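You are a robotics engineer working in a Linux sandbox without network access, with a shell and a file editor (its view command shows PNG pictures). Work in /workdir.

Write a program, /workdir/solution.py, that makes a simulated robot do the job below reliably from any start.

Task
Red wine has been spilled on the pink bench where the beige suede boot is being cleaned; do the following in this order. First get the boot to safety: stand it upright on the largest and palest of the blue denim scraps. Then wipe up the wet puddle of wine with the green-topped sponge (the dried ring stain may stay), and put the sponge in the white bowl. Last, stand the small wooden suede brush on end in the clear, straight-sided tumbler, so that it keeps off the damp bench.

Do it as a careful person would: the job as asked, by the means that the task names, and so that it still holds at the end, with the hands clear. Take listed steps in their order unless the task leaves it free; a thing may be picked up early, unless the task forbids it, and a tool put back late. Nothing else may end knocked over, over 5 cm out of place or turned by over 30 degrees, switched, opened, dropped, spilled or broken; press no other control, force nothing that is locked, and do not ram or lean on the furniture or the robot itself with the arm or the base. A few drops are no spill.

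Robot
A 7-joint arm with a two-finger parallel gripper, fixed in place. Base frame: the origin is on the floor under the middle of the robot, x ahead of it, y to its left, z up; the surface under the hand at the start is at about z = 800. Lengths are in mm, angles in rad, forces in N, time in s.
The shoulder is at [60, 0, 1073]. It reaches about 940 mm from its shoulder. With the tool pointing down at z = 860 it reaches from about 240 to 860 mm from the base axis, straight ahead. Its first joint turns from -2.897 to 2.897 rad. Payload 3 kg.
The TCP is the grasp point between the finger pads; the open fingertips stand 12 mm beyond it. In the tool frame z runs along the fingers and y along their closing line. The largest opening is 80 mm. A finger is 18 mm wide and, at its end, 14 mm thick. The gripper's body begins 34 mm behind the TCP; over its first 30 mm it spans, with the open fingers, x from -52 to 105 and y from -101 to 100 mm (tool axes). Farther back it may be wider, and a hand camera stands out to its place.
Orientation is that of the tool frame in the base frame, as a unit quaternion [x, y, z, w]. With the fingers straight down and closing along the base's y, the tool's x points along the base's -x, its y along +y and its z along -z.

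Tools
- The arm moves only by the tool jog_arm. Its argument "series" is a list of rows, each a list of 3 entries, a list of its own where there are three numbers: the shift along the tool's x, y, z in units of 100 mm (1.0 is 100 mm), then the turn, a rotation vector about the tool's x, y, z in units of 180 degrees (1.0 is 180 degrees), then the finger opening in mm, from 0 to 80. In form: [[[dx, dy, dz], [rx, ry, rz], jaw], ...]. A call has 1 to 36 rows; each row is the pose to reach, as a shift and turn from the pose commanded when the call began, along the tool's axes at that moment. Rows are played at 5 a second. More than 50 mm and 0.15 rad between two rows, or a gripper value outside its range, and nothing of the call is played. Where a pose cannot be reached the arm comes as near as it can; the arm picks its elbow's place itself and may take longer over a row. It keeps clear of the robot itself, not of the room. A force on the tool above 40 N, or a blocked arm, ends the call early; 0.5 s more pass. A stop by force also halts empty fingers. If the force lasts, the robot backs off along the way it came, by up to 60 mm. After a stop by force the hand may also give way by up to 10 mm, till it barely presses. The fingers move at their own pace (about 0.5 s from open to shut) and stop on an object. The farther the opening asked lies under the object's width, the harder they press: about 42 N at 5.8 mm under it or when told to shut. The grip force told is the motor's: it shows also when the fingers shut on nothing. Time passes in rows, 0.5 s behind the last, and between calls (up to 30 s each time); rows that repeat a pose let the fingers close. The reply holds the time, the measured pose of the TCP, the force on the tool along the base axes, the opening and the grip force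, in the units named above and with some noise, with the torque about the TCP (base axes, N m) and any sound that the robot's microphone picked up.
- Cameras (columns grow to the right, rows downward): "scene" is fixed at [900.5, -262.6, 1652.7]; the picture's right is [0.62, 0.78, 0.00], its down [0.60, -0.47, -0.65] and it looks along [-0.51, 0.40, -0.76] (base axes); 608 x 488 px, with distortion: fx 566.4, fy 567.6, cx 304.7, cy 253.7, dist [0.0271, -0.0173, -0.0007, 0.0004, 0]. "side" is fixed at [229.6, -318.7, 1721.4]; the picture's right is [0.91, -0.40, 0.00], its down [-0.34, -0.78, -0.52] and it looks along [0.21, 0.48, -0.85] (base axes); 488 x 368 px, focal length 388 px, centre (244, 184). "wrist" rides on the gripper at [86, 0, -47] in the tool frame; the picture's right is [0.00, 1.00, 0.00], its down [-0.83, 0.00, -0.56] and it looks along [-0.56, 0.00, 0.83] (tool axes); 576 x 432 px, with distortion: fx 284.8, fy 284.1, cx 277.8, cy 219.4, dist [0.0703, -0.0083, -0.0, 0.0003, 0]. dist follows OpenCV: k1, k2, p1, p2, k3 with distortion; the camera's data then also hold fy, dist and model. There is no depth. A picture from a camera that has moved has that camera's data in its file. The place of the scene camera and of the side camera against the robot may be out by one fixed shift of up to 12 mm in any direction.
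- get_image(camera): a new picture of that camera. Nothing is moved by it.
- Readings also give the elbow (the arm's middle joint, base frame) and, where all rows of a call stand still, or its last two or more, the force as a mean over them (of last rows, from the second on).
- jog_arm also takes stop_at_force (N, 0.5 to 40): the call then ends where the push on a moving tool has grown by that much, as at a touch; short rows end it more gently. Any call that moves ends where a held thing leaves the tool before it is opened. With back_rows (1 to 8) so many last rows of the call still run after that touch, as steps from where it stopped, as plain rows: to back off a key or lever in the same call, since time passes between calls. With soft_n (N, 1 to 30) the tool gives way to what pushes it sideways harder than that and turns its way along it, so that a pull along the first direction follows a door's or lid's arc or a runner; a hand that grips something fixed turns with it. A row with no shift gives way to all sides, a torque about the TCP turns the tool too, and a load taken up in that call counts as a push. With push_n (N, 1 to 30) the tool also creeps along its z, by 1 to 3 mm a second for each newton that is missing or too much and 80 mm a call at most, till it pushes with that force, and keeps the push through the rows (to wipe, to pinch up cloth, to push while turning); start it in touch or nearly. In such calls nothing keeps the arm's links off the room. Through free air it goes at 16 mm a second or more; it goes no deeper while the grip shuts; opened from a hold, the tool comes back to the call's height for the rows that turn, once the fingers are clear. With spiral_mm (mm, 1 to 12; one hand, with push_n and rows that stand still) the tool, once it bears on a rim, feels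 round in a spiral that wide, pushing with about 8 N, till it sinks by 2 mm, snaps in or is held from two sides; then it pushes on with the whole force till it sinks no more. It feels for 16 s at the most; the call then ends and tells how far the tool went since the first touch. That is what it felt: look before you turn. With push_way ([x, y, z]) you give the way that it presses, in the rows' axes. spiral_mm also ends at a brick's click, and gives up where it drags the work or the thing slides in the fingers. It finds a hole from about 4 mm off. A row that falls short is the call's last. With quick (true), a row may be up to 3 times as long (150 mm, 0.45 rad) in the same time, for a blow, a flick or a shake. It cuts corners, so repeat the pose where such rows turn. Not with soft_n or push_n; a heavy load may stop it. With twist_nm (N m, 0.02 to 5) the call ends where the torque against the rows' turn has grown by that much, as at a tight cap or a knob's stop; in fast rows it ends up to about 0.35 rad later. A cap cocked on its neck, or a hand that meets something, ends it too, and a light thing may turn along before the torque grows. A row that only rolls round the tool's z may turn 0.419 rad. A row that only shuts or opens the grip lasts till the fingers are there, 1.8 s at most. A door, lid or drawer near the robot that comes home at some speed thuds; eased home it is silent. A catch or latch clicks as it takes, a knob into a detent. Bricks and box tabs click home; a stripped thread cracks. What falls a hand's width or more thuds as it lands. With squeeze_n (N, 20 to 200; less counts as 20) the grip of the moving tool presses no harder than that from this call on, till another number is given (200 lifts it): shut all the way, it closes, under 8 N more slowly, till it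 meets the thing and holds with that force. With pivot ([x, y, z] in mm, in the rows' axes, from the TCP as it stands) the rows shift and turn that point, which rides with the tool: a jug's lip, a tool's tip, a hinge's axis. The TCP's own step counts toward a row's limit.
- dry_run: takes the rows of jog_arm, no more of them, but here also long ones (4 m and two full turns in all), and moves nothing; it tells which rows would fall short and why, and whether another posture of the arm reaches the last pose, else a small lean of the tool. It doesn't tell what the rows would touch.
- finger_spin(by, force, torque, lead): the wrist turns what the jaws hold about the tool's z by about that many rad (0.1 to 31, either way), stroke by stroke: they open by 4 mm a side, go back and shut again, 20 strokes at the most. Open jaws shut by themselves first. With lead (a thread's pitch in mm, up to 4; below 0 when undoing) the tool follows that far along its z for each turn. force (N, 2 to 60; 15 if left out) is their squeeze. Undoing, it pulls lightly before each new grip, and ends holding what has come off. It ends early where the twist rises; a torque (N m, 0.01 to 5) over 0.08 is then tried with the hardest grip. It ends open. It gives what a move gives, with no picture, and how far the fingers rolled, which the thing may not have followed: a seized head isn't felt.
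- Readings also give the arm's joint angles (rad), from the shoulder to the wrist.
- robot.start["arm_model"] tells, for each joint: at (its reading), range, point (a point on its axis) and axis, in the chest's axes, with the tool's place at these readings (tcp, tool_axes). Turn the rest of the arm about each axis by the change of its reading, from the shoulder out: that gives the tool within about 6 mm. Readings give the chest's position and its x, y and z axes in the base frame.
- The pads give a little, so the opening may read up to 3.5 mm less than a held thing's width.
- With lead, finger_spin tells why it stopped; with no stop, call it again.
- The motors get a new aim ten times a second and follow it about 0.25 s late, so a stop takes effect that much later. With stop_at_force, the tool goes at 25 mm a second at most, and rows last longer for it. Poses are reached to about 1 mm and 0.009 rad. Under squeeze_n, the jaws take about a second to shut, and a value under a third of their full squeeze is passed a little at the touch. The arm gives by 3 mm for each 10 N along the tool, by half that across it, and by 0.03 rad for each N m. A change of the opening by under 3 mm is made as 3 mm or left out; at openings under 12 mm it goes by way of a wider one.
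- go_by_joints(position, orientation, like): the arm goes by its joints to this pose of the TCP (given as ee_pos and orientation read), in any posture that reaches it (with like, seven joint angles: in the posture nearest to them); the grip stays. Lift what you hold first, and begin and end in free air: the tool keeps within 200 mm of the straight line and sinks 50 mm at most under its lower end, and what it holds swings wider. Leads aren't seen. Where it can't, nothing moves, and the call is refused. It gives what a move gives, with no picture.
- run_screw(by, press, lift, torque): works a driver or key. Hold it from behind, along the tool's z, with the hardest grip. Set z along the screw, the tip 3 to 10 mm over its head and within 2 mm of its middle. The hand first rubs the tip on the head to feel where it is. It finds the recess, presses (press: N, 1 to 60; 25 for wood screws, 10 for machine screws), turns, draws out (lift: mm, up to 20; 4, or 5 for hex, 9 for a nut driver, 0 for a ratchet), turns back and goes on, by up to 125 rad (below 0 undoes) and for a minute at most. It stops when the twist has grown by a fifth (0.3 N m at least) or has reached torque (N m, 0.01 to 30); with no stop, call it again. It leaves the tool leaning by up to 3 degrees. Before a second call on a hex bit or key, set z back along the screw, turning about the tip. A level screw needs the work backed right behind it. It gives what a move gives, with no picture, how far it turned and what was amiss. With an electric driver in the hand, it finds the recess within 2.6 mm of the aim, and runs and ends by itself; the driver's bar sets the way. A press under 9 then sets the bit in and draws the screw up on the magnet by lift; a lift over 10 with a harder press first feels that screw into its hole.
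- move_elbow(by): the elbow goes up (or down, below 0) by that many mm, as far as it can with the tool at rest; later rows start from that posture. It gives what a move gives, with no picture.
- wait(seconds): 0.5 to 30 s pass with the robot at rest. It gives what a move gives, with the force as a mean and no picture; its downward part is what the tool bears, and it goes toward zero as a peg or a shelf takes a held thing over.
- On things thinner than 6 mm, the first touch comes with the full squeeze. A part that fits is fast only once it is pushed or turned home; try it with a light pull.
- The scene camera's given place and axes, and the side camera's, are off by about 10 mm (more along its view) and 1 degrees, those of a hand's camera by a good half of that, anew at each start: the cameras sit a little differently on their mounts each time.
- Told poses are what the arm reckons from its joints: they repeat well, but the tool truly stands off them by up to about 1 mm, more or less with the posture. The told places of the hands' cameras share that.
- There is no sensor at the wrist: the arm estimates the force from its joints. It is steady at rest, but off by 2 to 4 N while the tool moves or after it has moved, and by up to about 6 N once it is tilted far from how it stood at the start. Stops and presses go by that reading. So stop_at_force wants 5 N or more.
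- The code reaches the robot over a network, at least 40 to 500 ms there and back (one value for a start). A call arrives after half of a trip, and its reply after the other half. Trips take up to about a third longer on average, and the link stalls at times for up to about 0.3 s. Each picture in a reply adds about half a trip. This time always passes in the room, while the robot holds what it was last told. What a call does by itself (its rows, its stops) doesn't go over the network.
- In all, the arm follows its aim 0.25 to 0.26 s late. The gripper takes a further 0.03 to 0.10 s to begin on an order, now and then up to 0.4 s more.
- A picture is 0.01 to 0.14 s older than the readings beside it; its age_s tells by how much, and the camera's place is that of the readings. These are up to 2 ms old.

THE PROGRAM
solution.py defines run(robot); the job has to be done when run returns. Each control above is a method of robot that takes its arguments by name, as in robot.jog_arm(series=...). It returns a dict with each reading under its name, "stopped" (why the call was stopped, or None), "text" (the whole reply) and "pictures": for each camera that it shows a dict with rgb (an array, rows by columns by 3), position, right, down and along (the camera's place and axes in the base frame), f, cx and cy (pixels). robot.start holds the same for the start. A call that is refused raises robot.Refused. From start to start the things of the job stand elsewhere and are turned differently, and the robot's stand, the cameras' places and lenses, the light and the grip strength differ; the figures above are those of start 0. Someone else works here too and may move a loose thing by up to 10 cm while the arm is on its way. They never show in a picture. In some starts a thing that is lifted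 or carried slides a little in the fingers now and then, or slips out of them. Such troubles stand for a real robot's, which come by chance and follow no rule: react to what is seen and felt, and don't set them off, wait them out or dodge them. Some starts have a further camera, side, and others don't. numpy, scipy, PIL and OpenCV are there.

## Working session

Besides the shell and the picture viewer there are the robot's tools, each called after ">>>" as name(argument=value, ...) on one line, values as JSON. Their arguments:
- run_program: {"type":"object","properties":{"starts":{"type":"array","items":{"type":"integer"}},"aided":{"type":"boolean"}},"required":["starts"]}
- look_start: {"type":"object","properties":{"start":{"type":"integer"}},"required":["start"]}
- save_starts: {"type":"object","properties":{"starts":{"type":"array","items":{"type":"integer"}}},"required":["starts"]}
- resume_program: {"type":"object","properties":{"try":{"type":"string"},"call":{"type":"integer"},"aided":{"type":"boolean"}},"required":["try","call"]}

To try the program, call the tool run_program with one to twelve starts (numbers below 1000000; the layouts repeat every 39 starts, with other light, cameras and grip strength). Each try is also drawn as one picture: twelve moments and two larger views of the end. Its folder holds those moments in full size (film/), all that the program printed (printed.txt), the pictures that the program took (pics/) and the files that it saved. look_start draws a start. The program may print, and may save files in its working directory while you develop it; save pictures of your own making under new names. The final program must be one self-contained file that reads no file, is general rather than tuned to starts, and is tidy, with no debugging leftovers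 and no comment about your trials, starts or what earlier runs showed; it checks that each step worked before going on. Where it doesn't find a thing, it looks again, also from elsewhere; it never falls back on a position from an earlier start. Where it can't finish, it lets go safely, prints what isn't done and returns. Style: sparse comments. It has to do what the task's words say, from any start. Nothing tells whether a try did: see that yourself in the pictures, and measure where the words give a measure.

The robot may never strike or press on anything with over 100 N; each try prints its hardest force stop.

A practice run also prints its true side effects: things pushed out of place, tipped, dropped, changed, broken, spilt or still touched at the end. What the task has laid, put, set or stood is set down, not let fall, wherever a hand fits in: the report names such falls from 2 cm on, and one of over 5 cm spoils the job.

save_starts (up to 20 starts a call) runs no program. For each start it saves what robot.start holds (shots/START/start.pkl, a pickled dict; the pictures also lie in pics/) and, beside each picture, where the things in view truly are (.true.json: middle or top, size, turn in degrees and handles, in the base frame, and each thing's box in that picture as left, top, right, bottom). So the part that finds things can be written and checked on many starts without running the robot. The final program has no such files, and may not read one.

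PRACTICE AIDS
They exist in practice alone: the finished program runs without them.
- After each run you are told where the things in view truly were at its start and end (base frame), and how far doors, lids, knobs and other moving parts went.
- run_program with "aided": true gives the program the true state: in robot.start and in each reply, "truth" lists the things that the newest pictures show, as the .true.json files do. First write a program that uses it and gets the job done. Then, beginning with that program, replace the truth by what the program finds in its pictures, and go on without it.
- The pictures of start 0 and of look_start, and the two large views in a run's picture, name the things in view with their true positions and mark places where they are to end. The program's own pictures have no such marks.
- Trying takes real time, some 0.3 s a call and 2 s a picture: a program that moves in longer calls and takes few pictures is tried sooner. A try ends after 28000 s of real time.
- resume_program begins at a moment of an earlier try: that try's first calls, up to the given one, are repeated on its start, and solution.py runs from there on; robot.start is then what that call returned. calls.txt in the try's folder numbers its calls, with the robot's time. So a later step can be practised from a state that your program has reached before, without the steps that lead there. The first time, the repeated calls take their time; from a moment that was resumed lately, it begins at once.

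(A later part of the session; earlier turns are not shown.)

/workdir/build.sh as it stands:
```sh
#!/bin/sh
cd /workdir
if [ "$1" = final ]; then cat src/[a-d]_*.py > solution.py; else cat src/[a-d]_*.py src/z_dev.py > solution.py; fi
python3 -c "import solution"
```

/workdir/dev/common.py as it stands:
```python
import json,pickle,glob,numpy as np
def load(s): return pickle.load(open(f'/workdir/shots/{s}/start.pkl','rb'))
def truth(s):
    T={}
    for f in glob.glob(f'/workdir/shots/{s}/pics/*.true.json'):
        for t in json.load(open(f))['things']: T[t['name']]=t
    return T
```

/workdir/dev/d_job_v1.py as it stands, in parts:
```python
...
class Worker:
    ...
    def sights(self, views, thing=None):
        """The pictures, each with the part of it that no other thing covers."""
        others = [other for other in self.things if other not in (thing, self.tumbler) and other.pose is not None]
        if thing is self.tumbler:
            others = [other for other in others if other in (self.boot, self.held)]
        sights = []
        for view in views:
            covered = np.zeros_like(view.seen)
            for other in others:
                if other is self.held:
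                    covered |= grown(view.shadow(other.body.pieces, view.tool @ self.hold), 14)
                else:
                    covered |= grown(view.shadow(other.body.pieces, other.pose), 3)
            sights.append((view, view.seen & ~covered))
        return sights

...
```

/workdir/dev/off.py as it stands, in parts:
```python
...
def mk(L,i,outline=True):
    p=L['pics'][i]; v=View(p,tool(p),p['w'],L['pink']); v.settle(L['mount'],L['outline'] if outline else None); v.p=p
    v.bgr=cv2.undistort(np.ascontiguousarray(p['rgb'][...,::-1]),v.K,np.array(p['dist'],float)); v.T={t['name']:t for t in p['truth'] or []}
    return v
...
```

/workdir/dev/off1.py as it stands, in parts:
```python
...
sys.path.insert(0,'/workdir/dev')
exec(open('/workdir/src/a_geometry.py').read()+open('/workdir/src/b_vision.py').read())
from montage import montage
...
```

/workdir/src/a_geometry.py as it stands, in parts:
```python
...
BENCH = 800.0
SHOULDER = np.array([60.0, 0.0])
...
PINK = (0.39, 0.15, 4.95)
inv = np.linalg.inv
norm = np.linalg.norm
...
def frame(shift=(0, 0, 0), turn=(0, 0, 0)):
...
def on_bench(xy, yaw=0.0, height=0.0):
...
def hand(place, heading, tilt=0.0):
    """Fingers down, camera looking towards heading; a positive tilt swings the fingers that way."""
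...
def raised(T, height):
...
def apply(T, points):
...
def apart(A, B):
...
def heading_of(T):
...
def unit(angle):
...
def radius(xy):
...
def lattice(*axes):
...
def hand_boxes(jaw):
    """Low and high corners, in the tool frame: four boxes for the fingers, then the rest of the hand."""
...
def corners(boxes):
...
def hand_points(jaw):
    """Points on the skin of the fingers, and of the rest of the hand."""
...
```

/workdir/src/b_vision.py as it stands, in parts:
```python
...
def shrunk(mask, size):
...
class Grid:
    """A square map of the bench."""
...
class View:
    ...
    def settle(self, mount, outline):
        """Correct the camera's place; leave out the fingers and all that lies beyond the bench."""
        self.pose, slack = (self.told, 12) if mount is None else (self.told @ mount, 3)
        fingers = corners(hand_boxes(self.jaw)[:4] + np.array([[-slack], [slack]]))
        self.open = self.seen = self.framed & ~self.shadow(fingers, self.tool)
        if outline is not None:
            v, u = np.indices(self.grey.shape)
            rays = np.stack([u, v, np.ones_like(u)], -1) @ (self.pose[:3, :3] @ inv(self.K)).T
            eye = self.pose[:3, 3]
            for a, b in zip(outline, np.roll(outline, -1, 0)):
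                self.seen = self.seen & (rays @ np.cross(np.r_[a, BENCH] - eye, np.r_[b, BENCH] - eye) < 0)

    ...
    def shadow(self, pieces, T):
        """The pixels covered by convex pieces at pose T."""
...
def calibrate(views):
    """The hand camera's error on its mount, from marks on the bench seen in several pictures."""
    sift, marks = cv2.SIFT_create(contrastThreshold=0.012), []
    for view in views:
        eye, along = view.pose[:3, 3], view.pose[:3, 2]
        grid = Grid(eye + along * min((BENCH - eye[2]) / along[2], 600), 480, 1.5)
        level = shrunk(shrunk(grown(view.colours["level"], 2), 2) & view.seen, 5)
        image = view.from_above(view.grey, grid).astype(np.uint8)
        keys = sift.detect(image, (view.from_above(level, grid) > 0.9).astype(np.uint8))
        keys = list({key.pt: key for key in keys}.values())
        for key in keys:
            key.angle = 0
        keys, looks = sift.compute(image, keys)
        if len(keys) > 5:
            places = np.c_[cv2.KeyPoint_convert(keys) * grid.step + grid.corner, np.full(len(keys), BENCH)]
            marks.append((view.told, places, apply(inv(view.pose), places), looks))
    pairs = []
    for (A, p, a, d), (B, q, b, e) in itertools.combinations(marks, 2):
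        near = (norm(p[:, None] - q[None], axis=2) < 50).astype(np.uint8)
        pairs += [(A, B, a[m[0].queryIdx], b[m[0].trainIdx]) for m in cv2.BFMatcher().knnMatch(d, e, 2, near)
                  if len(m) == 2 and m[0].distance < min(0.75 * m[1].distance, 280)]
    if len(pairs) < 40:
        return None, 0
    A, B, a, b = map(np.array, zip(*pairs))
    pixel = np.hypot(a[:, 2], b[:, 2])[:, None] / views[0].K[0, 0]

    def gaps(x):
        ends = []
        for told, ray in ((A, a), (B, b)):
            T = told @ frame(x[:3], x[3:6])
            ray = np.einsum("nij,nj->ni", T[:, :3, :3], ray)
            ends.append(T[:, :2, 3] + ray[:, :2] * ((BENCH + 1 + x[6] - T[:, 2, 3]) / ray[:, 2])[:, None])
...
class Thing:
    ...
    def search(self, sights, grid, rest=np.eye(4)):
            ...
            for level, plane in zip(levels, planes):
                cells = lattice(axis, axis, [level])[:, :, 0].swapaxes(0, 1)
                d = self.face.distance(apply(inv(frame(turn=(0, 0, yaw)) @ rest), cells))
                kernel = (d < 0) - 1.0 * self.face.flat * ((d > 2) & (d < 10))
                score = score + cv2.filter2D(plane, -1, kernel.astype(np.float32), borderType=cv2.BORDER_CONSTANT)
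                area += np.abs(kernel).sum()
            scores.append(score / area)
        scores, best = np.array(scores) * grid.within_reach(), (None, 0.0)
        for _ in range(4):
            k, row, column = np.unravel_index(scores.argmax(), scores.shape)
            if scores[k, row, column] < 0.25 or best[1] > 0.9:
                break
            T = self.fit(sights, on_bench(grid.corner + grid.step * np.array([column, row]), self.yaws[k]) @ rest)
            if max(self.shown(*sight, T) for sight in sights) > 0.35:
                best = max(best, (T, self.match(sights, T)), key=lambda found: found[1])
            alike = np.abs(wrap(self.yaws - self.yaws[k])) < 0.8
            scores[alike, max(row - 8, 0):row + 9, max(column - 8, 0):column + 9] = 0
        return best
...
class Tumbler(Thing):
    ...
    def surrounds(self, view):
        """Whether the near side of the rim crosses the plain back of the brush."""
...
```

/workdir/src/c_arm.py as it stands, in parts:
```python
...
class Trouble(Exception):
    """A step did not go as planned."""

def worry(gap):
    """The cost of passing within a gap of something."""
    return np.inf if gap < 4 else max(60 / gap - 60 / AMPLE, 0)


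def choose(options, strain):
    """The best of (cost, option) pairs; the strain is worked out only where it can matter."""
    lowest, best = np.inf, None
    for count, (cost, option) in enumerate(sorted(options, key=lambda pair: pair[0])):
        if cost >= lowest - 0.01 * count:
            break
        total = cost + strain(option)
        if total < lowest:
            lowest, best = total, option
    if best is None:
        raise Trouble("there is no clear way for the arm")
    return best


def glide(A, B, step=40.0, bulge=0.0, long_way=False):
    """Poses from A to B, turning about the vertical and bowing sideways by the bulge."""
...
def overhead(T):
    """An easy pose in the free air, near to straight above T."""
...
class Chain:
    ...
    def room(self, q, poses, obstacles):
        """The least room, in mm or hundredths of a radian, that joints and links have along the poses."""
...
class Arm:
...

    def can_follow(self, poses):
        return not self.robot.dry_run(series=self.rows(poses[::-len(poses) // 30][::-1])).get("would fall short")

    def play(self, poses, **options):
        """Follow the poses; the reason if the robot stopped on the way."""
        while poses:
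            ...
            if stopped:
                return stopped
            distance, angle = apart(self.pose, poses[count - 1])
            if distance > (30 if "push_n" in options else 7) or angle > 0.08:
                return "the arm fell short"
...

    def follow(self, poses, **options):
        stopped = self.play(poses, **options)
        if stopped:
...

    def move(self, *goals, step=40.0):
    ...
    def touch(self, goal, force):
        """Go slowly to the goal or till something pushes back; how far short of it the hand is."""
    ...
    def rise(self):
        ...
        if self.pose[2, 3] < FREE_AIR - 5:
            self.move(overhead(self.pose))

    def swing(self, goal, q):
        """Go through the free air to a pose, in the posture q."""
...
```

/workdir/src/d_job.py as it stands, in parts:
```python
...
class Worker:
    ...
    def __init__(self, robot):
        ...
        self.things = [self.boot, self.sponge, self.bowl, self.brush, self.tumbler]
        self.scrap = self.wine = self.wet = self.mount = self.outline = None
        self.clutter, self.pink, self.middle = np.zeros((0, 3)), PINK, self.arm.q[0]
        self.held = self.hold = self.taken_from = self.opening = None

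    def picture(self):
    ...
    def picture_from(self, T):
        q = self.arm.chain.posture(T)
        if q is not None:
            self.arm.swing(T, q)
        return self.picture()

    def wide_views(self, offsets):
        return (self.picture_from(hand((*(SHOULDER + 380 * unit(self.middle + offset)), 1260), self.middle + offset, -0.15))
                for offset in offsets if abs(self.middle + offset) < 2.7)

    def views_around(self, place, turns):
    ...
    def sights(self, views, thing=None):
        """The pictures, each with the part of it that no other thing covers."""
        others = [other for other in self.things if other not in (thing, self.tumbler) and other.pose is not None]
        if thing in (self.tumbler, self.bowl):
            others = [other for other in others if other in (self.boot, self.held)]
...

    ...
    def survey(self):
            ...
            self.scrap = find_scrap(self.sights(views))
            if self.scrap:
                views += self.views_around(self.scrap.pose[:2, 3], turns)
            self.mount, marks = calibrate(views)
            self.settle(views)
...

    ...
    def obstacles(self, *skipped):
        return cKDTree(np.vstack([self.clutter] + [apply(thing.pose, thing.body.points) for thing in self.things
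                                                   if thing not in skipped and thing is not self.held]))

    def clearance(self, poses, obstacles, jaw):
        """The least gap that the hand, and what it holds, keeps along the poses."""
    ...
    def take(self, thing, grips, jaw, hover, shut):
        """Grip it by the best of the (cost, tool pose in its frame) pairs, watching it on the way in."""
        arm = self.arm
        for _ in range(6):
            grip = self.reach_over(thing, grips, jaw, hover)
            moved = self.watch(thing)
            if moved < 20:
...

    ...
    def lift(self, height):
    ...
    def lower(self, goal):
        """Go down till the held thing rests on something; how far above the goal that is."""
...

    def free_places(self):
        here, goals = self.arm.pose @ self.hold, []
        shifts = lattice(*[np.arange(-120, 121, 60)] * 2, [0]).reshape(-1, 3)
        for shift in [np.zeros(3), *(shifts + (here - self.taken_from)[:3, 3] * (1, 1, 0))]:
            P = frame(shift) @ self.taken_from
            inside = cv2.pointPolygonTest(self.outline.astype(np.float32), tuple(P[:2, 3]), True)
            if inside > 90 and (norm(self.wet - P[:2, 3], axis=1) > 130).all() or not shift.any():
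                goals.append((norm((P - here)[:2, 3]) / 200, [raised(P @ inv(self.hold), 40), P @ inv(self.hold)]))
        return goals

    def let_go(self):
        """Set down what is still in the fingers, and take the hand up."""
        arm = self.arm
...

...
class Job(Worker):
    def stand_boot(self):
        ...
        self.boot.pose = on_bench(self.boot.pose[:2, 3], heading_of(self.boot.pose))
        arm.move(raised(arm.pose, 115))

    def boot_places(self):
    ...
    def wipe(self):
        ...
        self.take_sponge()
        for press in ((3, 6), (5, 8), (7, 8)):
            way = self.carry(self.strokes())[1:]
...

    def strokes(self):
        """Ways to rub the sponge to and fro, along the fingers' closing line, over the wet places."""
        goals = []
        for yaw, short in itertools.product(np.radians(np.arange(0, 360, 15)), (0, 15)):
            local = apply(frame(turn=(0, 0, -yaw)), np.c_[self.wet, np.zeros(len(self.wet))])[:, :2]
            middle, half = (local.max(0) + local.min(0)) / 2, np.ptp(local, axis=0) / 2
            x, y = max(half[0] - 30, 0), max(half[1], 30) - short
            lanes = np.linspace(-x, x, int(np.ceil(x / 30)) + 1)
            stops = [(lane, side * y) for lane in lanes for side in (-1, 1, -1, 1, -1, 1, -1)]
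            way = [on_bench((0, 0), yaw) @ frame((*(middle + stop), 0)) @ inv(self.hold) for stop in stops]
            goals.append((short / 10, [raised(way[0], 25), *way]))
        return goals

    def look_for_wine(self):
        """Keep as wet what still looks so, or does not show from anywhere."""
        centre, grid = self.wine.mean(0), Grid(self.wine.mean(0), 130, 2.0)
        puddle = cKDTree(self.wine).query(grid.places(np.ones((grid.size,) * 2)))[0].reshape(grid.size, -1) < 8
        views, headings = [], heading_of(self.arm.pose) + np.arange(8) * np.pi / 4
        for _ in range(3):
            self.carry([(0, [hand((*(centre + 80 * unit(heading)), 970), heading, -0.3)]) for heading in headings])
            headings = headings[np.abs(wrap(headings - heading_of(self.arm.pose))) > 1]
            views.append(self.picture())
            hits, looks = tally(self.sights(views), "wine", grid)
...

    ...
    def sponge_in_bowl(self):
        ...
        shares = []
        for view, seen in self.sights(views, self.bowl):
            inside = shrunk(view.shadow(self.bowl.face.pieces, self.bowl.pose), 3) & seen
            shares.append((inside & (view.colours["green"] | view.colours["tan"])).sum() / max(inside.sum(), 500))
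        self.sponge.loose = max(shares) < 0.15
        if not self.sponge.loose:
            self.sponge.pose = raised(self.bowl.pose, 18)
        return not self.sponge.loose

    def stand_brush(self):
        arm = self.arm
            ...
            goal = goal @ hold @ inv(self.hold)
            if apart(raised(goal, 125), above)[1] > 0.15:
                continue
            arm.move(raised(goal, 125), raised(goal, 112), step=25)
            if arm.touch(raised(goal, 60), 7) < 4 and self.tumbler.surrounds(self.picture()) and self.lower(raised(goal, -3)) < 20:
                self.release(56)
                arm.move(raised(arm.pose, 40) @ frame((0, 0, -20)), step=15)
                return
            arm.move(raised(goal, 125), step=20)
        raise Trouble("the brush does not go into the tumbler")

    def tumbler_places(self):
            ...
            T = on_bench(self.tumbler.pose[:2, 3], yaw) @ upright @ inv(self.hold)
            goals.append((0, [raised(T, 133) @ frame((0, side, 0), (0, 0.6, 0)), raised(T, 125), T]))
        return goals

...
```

```bash
cd /workdir && python3 - <<'E'
def sub(s,a,b):
    assert a in s,a
    return s.replace(a,b)
p='/workdir/src/b_vision.py'; s=open(p).read()
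s=sub(s,'''        self.pose, slack = (self.told, 12) if mount is None else (self.told @ mount, 3)
        fingers = corners(hand_boxes(self.jaw)[:4] + np.array([[-slack], [slack]]))
''','''        self.pose = self.told @ mount
        fingers = corners(hand_boxes(self.jaw)[:4] + np.array([[-3], [3]]))
''')
s=sub(s,"        return None, 0\n","        return np.eye(4), 0\n")
open(p,'w').write(s)

p='/workdir/src/c_arm.py'; s=open(p).read()
s=sub(s,'''def worry(gap):''','''class NoWay(Trouble):
    """Every way that was thought of is blocked or out of reach."""


def worry(gap):''')
s=sub(s,'raise Trouble("there is no clear way','raise NoWay("there is no clear way')
a=s.index("    def can_follow"); b=s.index("    def play(")
s=s[:a]+s[b:]
s=sub(s,'''            if distance > (30 if "push_n" in options else 7) or angle > 0.08:''','''            if distance > 7 or angle > 0.08:''')
s=sub(s,'''    def follow(self, poses, **options):
        stopped = self.play(poses, **options)''','''    def follow(self, poses):
        stopped = self.play(poses)''')
s=sub(s,'''            self.move(overhead(self.pose))''','''            self.play(glide(self.pose, overhead(self.pose)))''')
open(p,'w').write(s)

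p='/workdir/src/d_job.py'; s=open(p).read()
s=sub(s,"self.scrap = self.wine = self.wet = self.mount = self.outline = None","self.scrap = self.wine = self.wet = self.outline = None")
s=sub(s,"self.clutter, self.pink, self.middle = np.zeros((0, 3)), PINK, self.arm.q[0]","self.mount, self.clutter, self.pink, self.middle = np.eye(4), np.zeros((0, 3)), PINK, self.arm.q[0]")
s=sub(s,'''        if q is not None:
            self.arm.swing(T, q)
''','''        if self.arm.chain.room(q, [T], self.obstacles()) > 4:
            self.arm.swing(T, q)
''')
s=sub(s,'''                for offset in offsets if abs(self.middle + offset) < 2.7)''','''                for offset in offsets)''')
s=sub(s,"if thing not in skipped and thing is not self.held]))","if thing not in (*skipped, self.held) and thing.pose is not None]))")
s=sub(s,'''        if thing in (self.tumbler, self.bowl):''','''        if thing is self.tumbler:''')
s=sub(s,'''            if self.scrap:
                views += self.views_around(self.scrap.pose[:2, 3], turns)
''','''            views += self.views_around(self.scrap.place if self.scrap else SHOULDER + 650 * unit(self.middle), turns)
''')
a=s.index("    def free_places"); b=s.index("    def let_go")
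s=s[:a]+'''    def free_places(self):
        """Roomy, dry places on the bench for the held thing, and the place that it came from."""
        here, grid = (self.arm.pose @ self.hold)[:2, 3], Grid(SHOULDER, 660, 60.0)
        taken = cKDTree(np.vstack([self.obstacles().data[:, :2], self.wet]))
        places = [(6, self.taken_from[:2, 3])]
        for xy in grid.places(np.ones((grid.size,) * 2)):
            if 400 < radius(xy) < 660 and cv2.pointPolygonTest(self.outline.astype(np.float32), tuple(xy), True) > 120:
                places.append((norm(xy - here) / 200 + max(220 - taken.query(xy)[0], 0) / 30, xy))
        poses = [(cost, on_bench(xy, heading_of(self.taken_from)) @ inv(self.hold)) for cost, xy in places]
        return [(cost, [raised(T, 40), T]) for cost, T in poses]

'''+s[b:]
s=sub(s,"for _ in range(6):\n            try:\n                step()","for _ in range(10):\n            try:\n                step()")
s=sub(s,"        arm.move(raised(arm.pose, 115))\n","        arm.play(glide(arm.pose, raised(arm.pose, 65)))\n")
s=sub(s,"for press in ((3, 6), (5, 8), (7, 8)):","for press in ((3, 6), (4, 7), (6, 8), (8, 8)):")
a=s.index("    def strokes"); b=s.index("    def look_for_wine")
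s=s[:a]+'''    def strokes(self):
        """For each heading, strokes along the fingers' closing line over the clear patch that covers most wine."""
        obstacles, goals = self.obstacles(), []
        stops = lattice(np.arange(-36, 37, 12), np.arange(-48, 49, 16), [0])[:, :, 0]
        spans = list(itertools.combinations_with_replacement(range(7), 2))
        wet = np.c_[self.wet, np.full(len(self.wet), BENCH)][::len(self.wet) // 200 + 1]
        for yaw in np.radians(np.arange(0, 360, 15)):
            site = on_bench(self.wet.mean(0), yaw)
            local, patches = apply(inv(site), wet)[:, :2], []
            worries = np.array([[worry(self.clearance([site @ frame(stop) @ inv(self.hold)], obstacles, self.arm.width))
                                 for stop in lane] for lane in stops])
            for (a, b), (c, d) in itertools.product(spans, spans):
                if d - c > 1:
                    cover = np.minimum(local - stops[a, c, :2], stops[b, d, :2] - local) + (42, 24)
                    cost = 60 * np.clip(1 - cover.min(1) / 14, 0, 1).mean() + 0.05 * (b - a) + 0.3 * abs(d - c - 4)
                    patches.append((cost + worries[a:b + 1, c:d + 1].max(), cost, a, b, c, d))
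            _, cost, a, b, c, d = min(patches)
            way = [site @ frame(stops[lane, end]) @ inv(self.hold) for lane in {a, b} for end in (c, d) * 4]
            goals.append((cost, [raised(way[0], 25), *way]))
        return goals

'''+s[b:]
s=sub(s,'''        for view, seen in self.sights(views, self.bowl):
            inside = shrunk(view.shadow(self.bowl.face.pieces, self.bowl.pose), 3) & seen
''','''        for view in views:
            inside = shrunk(view.shadow(self.bowl.face.pieces, self.bowl.pose), 3) & view.seen
            inside &= ~view.shadow(self.boot.body.pieces, self.boot.pose)
''')
s=sub(s,'''        if not self.sponge.loose:
            self.sponge.pose = raised(self.bowl.pose, 18)
''','')
a=s.index("    def stand_brush"); b=s.index("        for _ in range(4):\n            above, goal")
s=s[:a]+'''    def take_brush(self):
        """Grip it aslant at one end; where there is no room for that, in the middle, to lay it elsewhere."""
        ends = [frame(turn=(0, 0, yaw)) for yaw in (0, np.pi)]
        try:
            self.take(self.brush, [(6 * abs(slant - 0.72), end @ hand((49, 0, 20), 0, -slant))
                                   for end in ends for slant in (0.82, 0.72, 0.6, 0.5, 0.4, 0.3)], 62, 110, 0)
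        except NoWay:
            self.take(self.brush, [(abs(x) / 30 + 3 * abs(tilt), end @ hand((x, 0, 25), 0, tilt))
                                   for end in ends for x in (0, 30, -30) for tilt in (0, -0.3, 0.2)], 56, 110, 0)
            raise
        self.lift(25)

    def stand_brush(self):
        arm = self.arm
        self.take_brush()
'''+s[b:]
s=sub(s,'''            if arm.touch(raised(goal, 60), 7) < 4 and self.tumbler.surrounds(self.picture()) and self.lower(raised(goal, -3)) < 20:
''','''            if arm.touch(raised(goal, 52), 7) < 4 and self.tumbler.surrounds(self.picture()) and self.lower(goal) < 14:
''')
s=sub(s,'''            goals.append((0, [raised(T, 133) @ frame((0, side, 0), (0, 0.6, 0)), raised(T, 125), T]))
''','''            T = raised(T, max(BENCH + 114 - apply(T, hand_points(40)[0])[:, 2].min(), 0))
            goals.append((0, [raised(T, 125) @ frame((0, side, 0), (0, 0.6, 0)), raised(T, 118), T]))
''')
s=sub(s,"apart(raised(goal, 125), above)[1] > 0.15","apart(goal, above)[1] > 0.15")
s=sub(s,"arm.move(raised(goal, 125), raised(goal, 112), step=25)","arm.move(raised(goal, 118), raised(goal, 104), step=25)")
s=sub(s,"arm.move(raised(goal, 125), step=20)","arm.move(raised(goal, 118), step=20)")
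open(p,'w').write(s)
E
sed -i "s/v.settle(L\['mount'\]/v.settle(np.eye(4) if L['mount'] is None else L['mount']/" dev/off.py; ./build.sh
```

```text
(no output)
```

>>> run_program(starts=[92,132,292,492,532,572,612,652], aided=true)

```text
start 92: the program ran to its end; ended at 176 s after 108 calls; force stops 0; side effects: none; picture: runs/014_start92/film.png
truly, at the start (base frame, mm): suede boot middle [606.0, 451.0, 894.0], turned 26.0 degrees; pale denim scrap middle [311.0, 739.0, 801.0], its own corners [[311.0, 616.0, 801.0], [428.0, 761.0, 802.0], [314.0, 857.0, 801.0], [197.0, 711.0, 801.0]], 100% lying open; sponge middle [171.0, 567.0, 816.0]; white bowl middle [6.0, 778.0, 831.0], turned 54.0 degrees; suede brush middle [562.0, 184.0, 816.0], turned -90.0 degrees; tumbler middle [352.0, 501.0, 855.0], turned -57.0 degrees
truly, at the end (base frame, mm): suede boot middle [309.0, 737.0, 895.0], turned 7.0 degrees; pale denim scrap middle [311.0, 739.0, 801.0], its own corners [[311.0, 616.0, 801.0], [428.0, 762.0, 802.0], [315.0, 857.0, 801.0], [197.0, 711.0, 801.0]], 100% lying open; sponge middle [6.0, 780.0, 833.0]; white bowl middle [6.0, 778.0, 831.0], turned 54.0 degrees; suede brush middle [349.0, 507.0, 869.0], turned 77.0 degrees; tumbler middle [352.0, 501.0, 855.0], turned -57.0 degrees
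truly, parts that move: shoe care drawer slides from 0 (shut) to 340 (open) mm: 0 at the start, 0 to 0 on the way, 0 at the end; small spray bottle trigger turns from 0 (shut) to 20 (open) degrees: -0 at the start, -0 to -0 on the way, -0 at the end

start 132: the program ran to its end; ended at 171 s after 107 calls; force stops 0; side effects: none; picture: runs/014_start132/film.png
truly, at the start (base frame, mm): suede boot middle [501.0, 348.0, 894.0], turned 79.0 degrees; pale denim scrap middle [311.0, 668.0, 801.0], its own corners [[311.0, 546.0, 801.0], [428.0, 691.0, 802.0], [314.0, 786.0, 801.0], [197.0, 641.0, 801.0]], 100% lying open; sponge middle [178.0, 552.0, 816.0]; white bowl middle [111.0, 762.0, 831.0], turned -151.0 degrees; suede brush middle [279.0, 225.0, 816.0], turned -4.0 degrees; tumbler middle [553.0, 138.0, 855.0], turned -41.0 degrees
truly, at the end (base frame, mm): suede boot middle [308.0, 671.0, 895.0], turned -84.0 degrees; pale denim scrap middle [311.0, 668.0, 801.0], its own corners [[310.0, 545.0, 801.0], [428.0, 689.0, 802.0], [315.0, 786.0, 801.0], [196.0, 641.0, 801.0]], 100% lying open; sponge middle [111.0, 762.0, 833.0]; white bowl middle [111.0, 762.0, 831.0], turned -151.0 degrees; suede brush middle [554.0, 140.0, 869.0], turned 45.0 degrees; tumbler middle [553.0, 138.0, 855.0], turned -41.0 degrees; wine glass middle [234.0, 955.0, 902.0], turned 45.0 degrees; shoe care drawer middle [203.0, 533.0, 673.0], slid to 0.0 (shut 0.0, open 340.0)
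truly, parts that move: shoe care drawer slides from 0 (shut) to 340 (open) mm: 0 at the start, 0 to 0 on the way, 0 at the end; small spray bottle trigger turns from 0 (shut) to 20 (open) degrees: -0 at the start, -0 to -0 on the way, -0 at the end; craft drawer slides from 0 (shut) to 340 (open) mm: 0 at the start, 0 to 0 on the way, 0 at the end

start 292: the program ran to its end; ended at 924 s after 551 calls; force stops 0; side effects: none; picture: runs/014_start292/film.png
truly, at the start (base frame, mm): suede boot middle [691.0, -53.0, 894.0], turned -166.0 degrees; pale denim scrap middle [692.0, 253.0, 801.0], its own corners [[605.0, 166.0, 801.0], [791.0, 186.0, 802.0], [778.0, 334.0, 801.0], [592.0, 314.0, 801.0]], 100% lying open; sponge middle [560.0, 107.0, 816.0]; white bowl middle [446.0, 490.0, 831.0], turned -69.0 degrees; suede brush middle [436.0, -351.0, 816.0], turned -172.0 degrees; tumbler middle [336.0, -43.0, 855.0], turned 37.0 degrees
truly, at the end (base frame, mm): suede boot middle [694.0, 254.0, 895.0], turned 139.0 degrees; pale denim scrap middle [692.0, 253.0, 801.0], its own corners [[606.0, 166.0, 801.0], [792.0, 187.0, 802.0], [777.0, 335.0, 801.0], [592.0, 314.0, 801.0]], 100% lying open; sponge middle [446.0, 490.0, 833.0]; white bowl middle [446.0, 490.0, 831.0], turned -69.0 degrees; suede brush middle [545.0, -191.0, 816.0], turned -105.0 degrees; tumbler middle [336.0, -43.0, 855.0], turned 37.0 degrees
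truly, parts that move: small spray bottle trigger turns from 0 (shut) to 20 (open) degrees: -0 at the start, -0 to -0 on the way, -0 at the end; shoe care drawer slides from 0 (shut) to 340 (open) mm: 0 at the start, 0 to 0 on the way, 0 at the end; craft drawer slides from 0 (shut) to 340 (open) mm: 0 at the start, 0 to 0 on the way, 0 at the end
Not done (the brush could not be reached): the brush is not in the tumbler.

start 492: the program ran to its end; ended at 157 s after 103 calls; force stops 0; side effects: none; picture: runs/014_start492/film.png
truly, at the start (base frame, mm): suede boot middle [607.0, 379.0, 894.0], turned -135.0 degrees; pale denim scrap middle [346.0, 704.0, 801.0], its own corners [[346.0, 581.0, 801.0], [463.0, 726.0, 802.0], [349.0, 821.0, 801.0], [232.0, 676.0, 801.0]], 100% lying open; sponge middle [198.0, 600.0, 816.0]; white bowl middle [53.0, 790.0, 831.0], turned 25.0 degrees; suede brush middle [362.0, 346.0, 816.0], turned -110.0 degrees; tumbler middle [456.0, 185.0, 855.0], turned -130.0 degrees
truly, at the end (base frame, mm): suede boot middle [344.0, 703.0, 895.0], turned -86.0 degrees; pale denim scrap middle [346.0, 703.0, 801.0], its own corners [[345.0, 580.0, 801.0], [463.0, 725.0, 802.0], [350.0, 821.0, 801.0], [232.0, 676.0, 801.0]], 100% lying open; sponge middle [53.0, 791.0, 833.0]; white bowl middle [53.0, 790.0, 831.0], turned 25.0 degrees; suede brush middle [456.0, 185.0, 869.0], turned -91.0 degrees; tumbler middle [456.0, 185.0, 855.0], turned -130.0 degrees; wine glass middle [269.0, 990.0, 902.0], turned 45.0 degrees
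truly, parts that move: shoe care drawer slides from 0 (shut) to 340 (open) mm: 0 at the start, 0 to 0 on the way, 0 at the end; small spray bottle trigger turns from 0 (shut) to 20 (open) degrees: -0 at the start, -0 to -0 on the way, -0 at the end

start 532: the program ran to its end; ended at 1797 s after 1041 calls; force stops 0; side effects: none; picture: runs/014_start532/film.png
truly, at the start (base frame, mm): suede boot middle [481.0, 459.0, 894.0], turned 136.0 degrees; pale denim scrap middle [311.0, 598.0, 801.0], its own corners [[311.0, 475.0, 801.0], [428.0, 620.0, 802.0], [314.0, 715.0, 801.0], [196.0, 570.0, 801.0]], 100% lying open; sponge middle [18.0, 456.0, 816.0]; white bowl middle [52.0, 709.0, 831.0], turned 135.0 degrees; suede brush middle [468.0, 65.0, 816.0], turned -106.0 degrees; tumbler middle [144.0, 262.0, 855.0], turned -162.0 degrees
truly, at the end (base frame, mm): suede boot middle [310.0, 596.0, 895.0], turned 96.0 degrees; pale denim scrap middle [311.0, 600.0, 801.0], its own corners [[310.0, 477.0, 801.0], [428.0, 623.0, 802.0], [314.0, 718.0, 801.0], [197.0, 573.0, 801.0]], 100% lying open; sponge middle [52.0, 711.0, 833.0]; white bowl middle [52.0, 709.0, 831.0], turned 135.0 degrees; suede brush middle [365.0, 361.0, 820.0], turned -73.0 degrees; tumbler middle [144.0, 262.0, 855.0], turned -162.0 degrees
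truly, parts that move: small spray bottle trigger turns from 0 (shut) to 20 (open) degrees: -0 at the start, -0 to -0 on the way, -0 at the end; shoe care drawer slides from 0 (shut) to 340 (open) mm: 0 at the start, 0 to 0 on the way, 0 at the end
Not done (the brush could not be reached): the brush is not in the tumbler.

start 572: the program ran to its end; ended at 154 s after 107 calls; force stops 0; side effects: none; picture: runs/014_start572/film.png
truly, at the start (base frame, mm): suede boot middle [679.0, 339.0, 894.0], turned -41.0 degrees; pale denim scrap middle [523.0, 598.0, 801.0], its own corners [[523.0, 475.0, 801.0], [640.0, 620.0, 802.0], [526.0, 715.0, 801.0], [409.0, 570.0, 801.0]], 100% lying open; sponge middle [339.0, 380.0, 816.0]; white bowl middle [307.0, 673.0, 831.0], turned 58.0 degrees; suede brush middle [513.0, 125.0, 816.0], turned 18.0 degrees; tumbler middle [646.0, -13.0, 855.0], turned 57.0 degrees
truly, at the end (base frame, mm): suede boot middle [524.0, 596.0, 895.0], turned -84.0 degrees; pale denim scrap middle [523.0, 598.0, 801.0], its own corners [[522.0, 475.0, 801.0], [640.0, 620.0, 802.0], [526.0, 715.0, 801.0], [409.0, 570.0, 801.0]], 100% lying open; sponge middle [307.0, 674.0, 833.0]; white bowl middle [307.0, 673.0, 831.0], turned 58.0 degrees; suede brush middle [652.0, -13.0, 869.0], turned 15.0 degrees; tumbler middle [646.0, -13.0, 855.0], turned 57.0 degrees; wine glass middle [445.0, 884.0, 902.0], turned 45.0 degrees
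truly, parts that move: shoe care drawer slides from 0 (shut) to 340 (open) mm: 0 at the start, 0 to 0 on the way, 0 at the end; small spray bottle trigger turns from 0 (shut) to 20 (open) degrees: -0 at the start, -0 to -0 on the way, -0 at the end

start 612: the program ran to its end; ended at 176 s after 103 calls; force stops 0; side effects: none; picture: runs/014_start612/film.png
truly, at the start (base frame, mm): suede boot middle [510.0, 496.0, 894.0], turned 20.0 degrees; pale denim scrap middle [381.0, 668.0, 801.0], its own corners [[381.0, 546.0, 801.0], [498.0, 691.0, 802.0], [385.0, 786.0, 801.0], [267.0, 641.0, 801.0]], 100% lying open; sponge middle [175.0, 402.0, 816.0]; white bowl middle [13.0, 616.0, 831.0], turned 68.0 degrees; suede brush middle [634.0, 331.0, 816.0], turned -135.0 degrees; tumbler middle [390.0, 286.0, 855.0], turned 6.0 degrees
truly, at the end (base frame, mm): suede boot middle [379.0, 669.0, 895.0], turned 4.0 degrees; pale denim scrap middle [381.0, 668.0, 801.0], its own corners [[381.0, 545.0, 801.0], [498.0, 691.0, 802.0], [384.0, 786.0, 801.0], [267.0, 640.0, 801.0]], 100% lying open; sponge middle [15.0, 615.0, 833.0]; white bowl middle [13.0, 616.0, 831.0], turned 68.0 degrees; suede brush middle [388.0, 288.0, 869.0], turned -75.0 degrees; tumbler middle [390.0, 286.0, 855.0], turned 6.0 degrees
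truly, parts that move: small spray bottle trigger turns from 0 (shut) to 20 (open) degrees: -0 at the start, -0 to -0 on the way, -0 at the end; shoe care drawer slides from 0 (shut) to 340 (open) mm: 0 at the start, 0 to 0 on the way, 0 at the end

start 652: the program ran to its end; ended at 185 s after 103 calls; force stops 0; side effects: none; picture: runs/014_start652/film.png
truly, at the start (base frame, mm): suede boot middle [547.0, -89.0, 894.0], turned -46.0 degrees; pale denim scrap middle [642.0, 253.0, 801.0], its own corners [[555.0, 166.0, 801.0], [741.0, 186.0, 802.0], [728.0, 334.0, 801.0], [542.0, 314.0, 801.0]], 100% lying open; sponge middle [349.0, 279.0, 816.0]; white bowl middle [582.0, 538.0, 831.0], turned 87.0 degrees; suede brush middle [336.0, -29.0, 816.0], turned -141.0 degrees; tumbler middle [320.0, -188.0, 855.0], turned -139.0 degrees
truly, at the end (base frame, mm): suede boot middle [642.0, 254.0, 895.0], turned -41.0 degrees; pale denim scrap middle [643.0, 253.0, 801.0], its own corners [[556.0, 166.0, 801.0], [742.0, 186.0, 802.0], [728.0, 334.0, 801.0], [542.0, 314.0, 801.0]], 100% lying open; sponge middle [582.0, 538.0, 833.0]; white bowl middle [582.0, 538.0, 831.0], turned 87.0 degrees; suede brush middle [321.0, -182.0, 869.0], turned -106.0 degrees; tumbler middle [320.0, -188.0, 855.0], turned -139.0 degrees; wine glass middle [790.0, 510.0, 902.0], turned 0.0 degrees; small spray bottle trigger middle [939.0, 350.0, 980.0], turned to -0.0 degrees (shut 0.0, open 20.0); wine bottle cap middle [970.0, 500.0, 1087.0], turned -90.0 degrees
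truly, parts that move: small spray bottle trigger turns from 0 (shut) to 20 (open) degrees: -0 at the start, -0 to -0 on the way, -0 at the end
```

```bash
cd /workdir; python3 dev/sum.py 014 | awk '/^==/{n=0} n++<22' | cut -c1-170; python3 dev/slides.py 014; python3 dev/moves.py 014
```

```text
== 014_start92 layout 14  175.5 
   55.1 spot sponge True <173.1 557.3 800.0 0.0 0.0 101.1> err [ 2.1 -9.7] yaw  m 0.99
   58.0    choose 720 evals 88 cost 5.18 strain 5.00 70 0 False cpu 2.1
== 014_start132 layout 15  170.8 
== 014_start292 layout 19  924.1 
   128.5   #82 jog 34 [ 461 -236 1052] h37 t2 F [0.5, 0.0, -0.5] w 0.00 28.80 stopped in row 17: the held thing left the tool; the commanded pose is heard=thud stopped in
   128.5 !! carry Trouble stopped in row 17: the held thing left the tool; the commanded pose is now the measured one
   128.5 !! stand_brush Trouble stopped in row 17: the held thing left the tool; the commanded pose is now the measured one
   131.3 let_go
   144.0 brush_in_tumbler False
   161.1 !! carry Trouble stopped in row 5: the held thing left the tool; the commanded pose is now the measured one
   161.1 !! stand_brush Trouble stopped in row 5: the held thing left the tool; the commanded pose is now the measured one
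   165.8 let_go
   178.9 brush_in_tumbler False
   185.8 spot brush False <539.5 -189.6 800.0 0.0 0.0 75.2> err [-5.5  1.4] yaw -180 m 0.67
   185.8 watch brush inf
   198.5 spot brush False <546.0 -183.8 800.0 0.0 0.0 72.7> err [1.  7.2] yaw 178 m 0.68
   198.5 watch brush inf
   205.3 spot brush True <547.3 -182.3 800.0 0.0 0.0 74.3> err [2.3 8.7] yaw 179 m 0.72
   211.5 spot brush False <547.3 -182.3 800.0 0.0 0.0 74.3> err [2.3 8.7] yaw 179 m 0.68
   211.5 watch brush inf
   223.9 spot brush False <545.1 -183.0 800.0 0.0 0.0 70.1> err [0.1 8. ] yaw 175 m 0.69
   223.9 watch brush inf
   236.8 spot brush False <546.6 -184.1 800.0 0.0 0.0 74.7> err [1.6 6.9] yaw 180 m 0.70
   236.8 watch brush inf
   243.4 spot brush True <539.9 -199.7 800.0 0.0 0.0 80.4> err [-5.1 -8.7] yaw -175 m 0.72
== 014_start492 layout 24  157.0 
== 014_start532 layout 25 1796.5 
   67.0    choose 720 evals 339 cost 12.39 strain 13.68 0 -90 False cpu 5.6
   78.4 carry cpu 6.0
   95.2 look_for_wine 4
   139.3   #79 jog 36 [ 291  238 1054] h138 t11 F [0.0, 0.9, 2.0] w 0.00 26.90 stopped in row 25: the held thing left the tool; the commanded pose is heard=thud stopped i
   139.3 !! carry Trouble stopped in row 25: the held thing left the tool; the commanded pose is now the measured one
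   139.3 !! stand_brush Trouble stopped in row 25: the held thing left the tool; the commanded pose is now the measured one
   142.5 let_go
   150.8 spot brush False <315.3 215.8 800.0 0.0 0.0 138.3> err [ -49.7 -145.2] yaw -149 m 0.00
   156.9 brush_in_tumbler False
   162.1 spot brush True <356.7 359.7 800.0 0.0 0.0 110.6> err [-8.3 -1.3] yaw -176 m 0.77
   162.1 watch brush 177.46
   164.6 spot brush False <356.7 359.7 800.0 0.0 0.0 110.6> err [-8.3 -1.3] yaw -176 m 0.54
   164.6 watch brush inf
   171.9 spot brush False <356.7 359.7 800.0 0.0 0.0 110.6> err [-8.3 -1.3] yaw -176 m 0.59
   174.9 spot brush False <356.7 359.7 800.0 0.0 0.0 110.6> err [-8.3 -1.3] yaw -176 m 0.60
   179.2 spot brush False <356.7 359.7 800.0 0.0 0.0 110.6> err [-8.3 -1.3] yaw -176 m 0.59
   182.2 spot brush False <356.7 359.7 800.0 0.0 0.0 110.6> err [-8.3 -1.3] yaw -176 m 0.62
   184.9 spot brush False <356.7 359.7 800.0 0.0 0.0 110.6> err [-8.3 -1.3] yaw -176 m 0.67
   192.7 spot brush False <359.7 358.9 800.0 0.0 0.0 114.4> err [-5.3 -2.1] yaw -173 m 0.55
   192.7 watch brush inf
   200.6 spot brush False <359.7 358.9 800.0 0.0 0.0 114.4> err [-5.3 -2.1] yaw -173 m 0.59
== 014_start572 layout 26  154.3 
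== 014_start612 layout 27  175.7 
   63.4    choose 720 evals 162 cost 3.60 strain 7.47 0 -90 False cpu 3.7
== 014_start652 layout 28  184.7 
   71.0    choose 720 evals 153 cost 2.35 strain 4.14 0 0 False cpu 4.4
   81.4 carry cpu 5.0
014_start92 sponge pic 17 t58 [-7. -1.  1.] w34
014_start132 
014_start292 
014_start492 
014_start532 
014_start572 
014_start612 
014_start652 
```

```bash
cd /workdir && ls && wc -l src/* && cat build.sh && cat src/a_geometry.py
```

```text
build.sh
dev
pics
runs
shots
solution.py
src
start0
view
  202 src/a_geometry.py
  379 src/b_vision.py
  184 src/c_arm.py
  501 src/d_job.py
   90 src/z_dev.py
 1356 total
#!/bin/sh
cd /workdir
if [ "$1" = final ]; then cat src/[a-d]_*.py > solution.py; else cat src/[a-d]_*.py src/z_dev.py > solution.py; fi
python3 -c "import solution"
"""Stand the boot on the pale denim, wipe up the wine, bowl the sponge, stand the brush in the tumbler."""
import contextlib
import functools
import itertools

import cv2
import numpy as np
from scipy import ndimage
from scipy.spatial import cKDTree
from scipy.spatial.transform import Rotation

BENCH = 800.0
SHOULDER = np.array([60.0, 0.0])
REACH = 930.0
TALLEST = 990.0
FREE_AIR = 1100.0
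AMPLE = 35.0
PINK = (0.39, 0.15, 4.95)
inv = np.linalg.inv
norm = np.linalg.norm


# ---------------------------------------------------------------- geometry

def frame(shift=(0, 0, 0), turn=(0, 0, 0)):
    T = np.eye(4)
    T[:3, :3] = cv2.Rodrigues(np.asarray(turn, float))[0]
    T[:3, 3] = shift
    return T


def on_bench(xy, yaw=0.0, height=0.0):
    return frame((xy[0], xy[1], BENCH + height), (0, 0, yaw))


def hand(place, heading, tilt=0.0):
    """Fingers down, camera looking towards heading; a positive tilt swings the fingers that way."""
    return frame(place, (0, 0, heading)) @ frame(turn=(0, np.pi - tilt, 0))


def raised(T, height):
    return frame((0, 0, height)) @ T


def apply(T, points):
    return points @ T[:3, :3].T + T[:3, 3]


def turn_between(A, B):
    return Rotation.from_matrix(A[:3, :3].T @ B[:3, :3]).as_rotvec()


def apart(A, B):
    return norm(A[:3, 3] - B[:3, 3]), norm(turn_between(A, B))


def wrap(angle):
    return (angle + np.pi) % (2 * np.pi) - np.pi


def heading_of(T):
    return np.arctan2(-T[0, 1], T[1, 1])


def unit(angle):
    return np.array([np.cos(angle), np.sin(angle)])


def bearing(xy):
    return np.arctan2(xy[1] - SHOULDER[1], xy[0] - SHOULDER[0])


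def radius(xy):
    return norm(np.asarray(xy)[..., :2] - SHOULDER, axis=-1)


def lattice(*axes):
    return np.stack(np.meshgrid(*axes, indexing="ij"), -1).astype(float)


def box_distance(points, centre, half, rounding=0.0):
    d = np.abs(points - centre) - (np.asarray(half) - rounding)
    return norm(np.maximum(d, 0), axis=-1) + np.minimum(d.max(-1), 0) - rounding


def gradient(distance, points):
    g = np.stack([distance(points + e) - distance(points - e) for e in np.eye(3) * 0.7], -1)
    return g / np.maximum(norm(g, axis=-1, keepdims=True), 1e-6)


class Solid:
    """A shape given by its signed distance, with points on its skin in convex pieces."""
    flat = False

    def __init__(self, distance, low, high, step=6.0, piece=1000.0):
        self.distance = distance
        self.centre = (np.array(low) + high) / 2
        self.span = norm(np.array(high) - low) / 2
        points = lattice(*[np.arange(a - step / 2, b + step, step) for a, b in zip(low, high)]).reshape(-1, 3)
        points = points[np.abs(distance(points)) < 0.6 * step]
        for _ in range(2):
            points = points - gradient(distance, points) * distance(points)[:, None]
        self.points = points
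        cells = np.floor((points[:, ::2] - np.array(low)[::2] + 1) / piece)
        self.pieces = [points[(np.abs(points[:, ::2] - np.array(low)[::2] + 1 - (cell + 0.5) * piece)
                               < piece / 2 + step).all(1)] for cell in np.unique(np.maximum(cells, 0), axis=0)]

    def graze(self, origins, rays):
        """Where each ray passes deepest through the shape, or nearest to it."""
        t = np.einsum("ij,ij->i", self.centre - origins, rays)
        for width in (self.span, self.span / 10):
            ts = t[:, None] + np.linspace(-width, width, 21)
            d = self.distance(origins[:, None] + ts[..., None] * rays[:, None])
            t = ts[np.arange(len(t)), d.argmin(1)]
        return origins + t[:, None] * rays


class Flat:
    """A level rectangle with rounded corners, or a disc."""
    flat = True

    def __init__(self, half, rounding, height):
        self.half, self.rounding, self.height = np.array(half, float), rounding, height
        self.centre, self.span = np.array([0, 0, height]), norm(half)
        ring = unit(np.linspace(0.01, 2 * np.pi, 48)).T
        outline = ring * rounding + np.sign(ring) * (self.half - rounding)
        self.points = np.c_[outline, np.full(len(ring), height)]
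        self.pieces = [self.points]

    def distance(self, points):
        return box_distance(points[..., :2], 0, self.half, self.rounding)

    def graze(self, origins, rays):
        return origins + rays * ((self.height - origins[:, 2]) / np.minimum(rays[:, 2], -1e-3))[:, None]


def block(low, high, rounding, step=5.0):
    centre, half = (np.array(low) + high) / 2, (np.array(high) - low) / 2
    return Solid(lambda p: box_distance(p, centre, half, rounding), low, high, step)


def turned(foot, top, height):
    def distance(p):
        r = foot + (top - foot) * np.sqrt(np.clip(p[..., 2] / height, 0, 1))
        return np.maximum(norm(p[..., :2], axis=-1) - r, np.abs(p[..., 2] - height / 2) - height / 2)
    return Solid(distance, (-top, -top, 0), (top, top, height), 8.0)


# The boot's level sections, toe towards +x: height, back, front, half width, widening towards the toe.
BOOT_SECTIONS = np.array([
    [0, 0, 112, 44, -0.27], [8, -19, 122, 44, -0.32], [16, -26, 122, 44, -0.34], [28, -37, 118, 44, -0.34],
    [42, -53, 103, 42, -0.29], [55, -114, 77, 34, 0.05], [70, -116, 45, 36, 0.07], [85, -117, 22, 37, 0.14],
    [100, -118, 11, 34, 0.06], [120, -117, -1, 34, 0.05], [150, -110, -8, 35, 0.04], [160, -108, -6, 38, 0.03],
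    [186, -114, 0, 44, 0]])


def boot_shape():
    corner, step = np.array([-160.0, -84.0, -39.0]), 2.0
    grid = lattice(np.arange(161), np.arange(85), np.arange(134)) * step + corner
    x, y, z = np.moveaxis(grid, -1, 0)
    back, front, half, taper = (np.interp(z, BOOT_SECTIONS[:, 0], column) for column in BOOT_SECTIONS.T[1:])
    along = np.clip((2 * x - back - front) / (front - back), -1.5, 1.5)
    inside = np.abs(along) ** 2.3 + np.abs(y / (half * (1 + taper * along))) ** 2.3 < 1
    inside |= box_distance(grid, (-84, 0, 20), (23, 19, 45), 10) < 0
    inside &= (z > 0) & (z < BOOT_SECTIONS[-1, 0])
    field = np.where(inside, 0.5 - ndimage.distance_transform_edt(inside),
                     ndimage.distance_transform_edt(~inside) - 0.5)
    field = ndimage.gaussian_filter(field * step, 0.8)

    def distance(p):
        index = (p - corner) / step
        within = np.clip(index, 0, np.array(field.shape) - 1)
        near = ndimage.map_coordinates(field, np.moveaxis(within, -1, 0), order=1)
        return near + 0.8 * step * norm(index - within, axis=-1)
    return Solid(distance, (-122, -48, 0), (122, 48, 188), 8.0, 30.0)


def hand_boxes(jaw):
    """Low and high corners, in the tool frame: four boxes for the fingers, then the rest of the hand."""
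    w = jaw / 2
    return np.array([
        [[-9, w, -12], [9, w + 14, 12]], [[-9, -w - 14, -12], [9, -w, 12]],
        [[-11, w, -36], [11, w + 26, -12]], [[-11, -w - 26, -36], [11, -w, -12]],
        [[-22, -102, -70], [22, 102, -34]], [[-32, -102, -126], [32, 102, -70]],
        [[-54, -16, -104], [-20, 16, -60]], [[72, -17, -76], [110, 17, -34]], [[30, -8, -105], [80, 8, -58]],
        [[-46, -46, -290], [46, 46, -100]], [[-32, -92, -150], [32, 0, -100]]], float)


def corners(boxes):
    return np.stack([boxes[:, pick, range(3)] for pick in itertools.product((0, 1), repeat=3)], 1)


@functools.cache
def hand_points(jaw):
    """Points on the skin of the fingers, and of the rest of the hand."""
    skins = []
    for low, high in hand_boxes(jaw):
        points = lattice(*[np.linspace(a, b, int((b - a) / 15) + 2) for a, b in zip(low, high)]).reshape(-1, 3)
        skins.append(points[((points == low) | (points == high)).any(1)])
    return np.vstack(skins[:4]), np.vstack(skins[4:])
```

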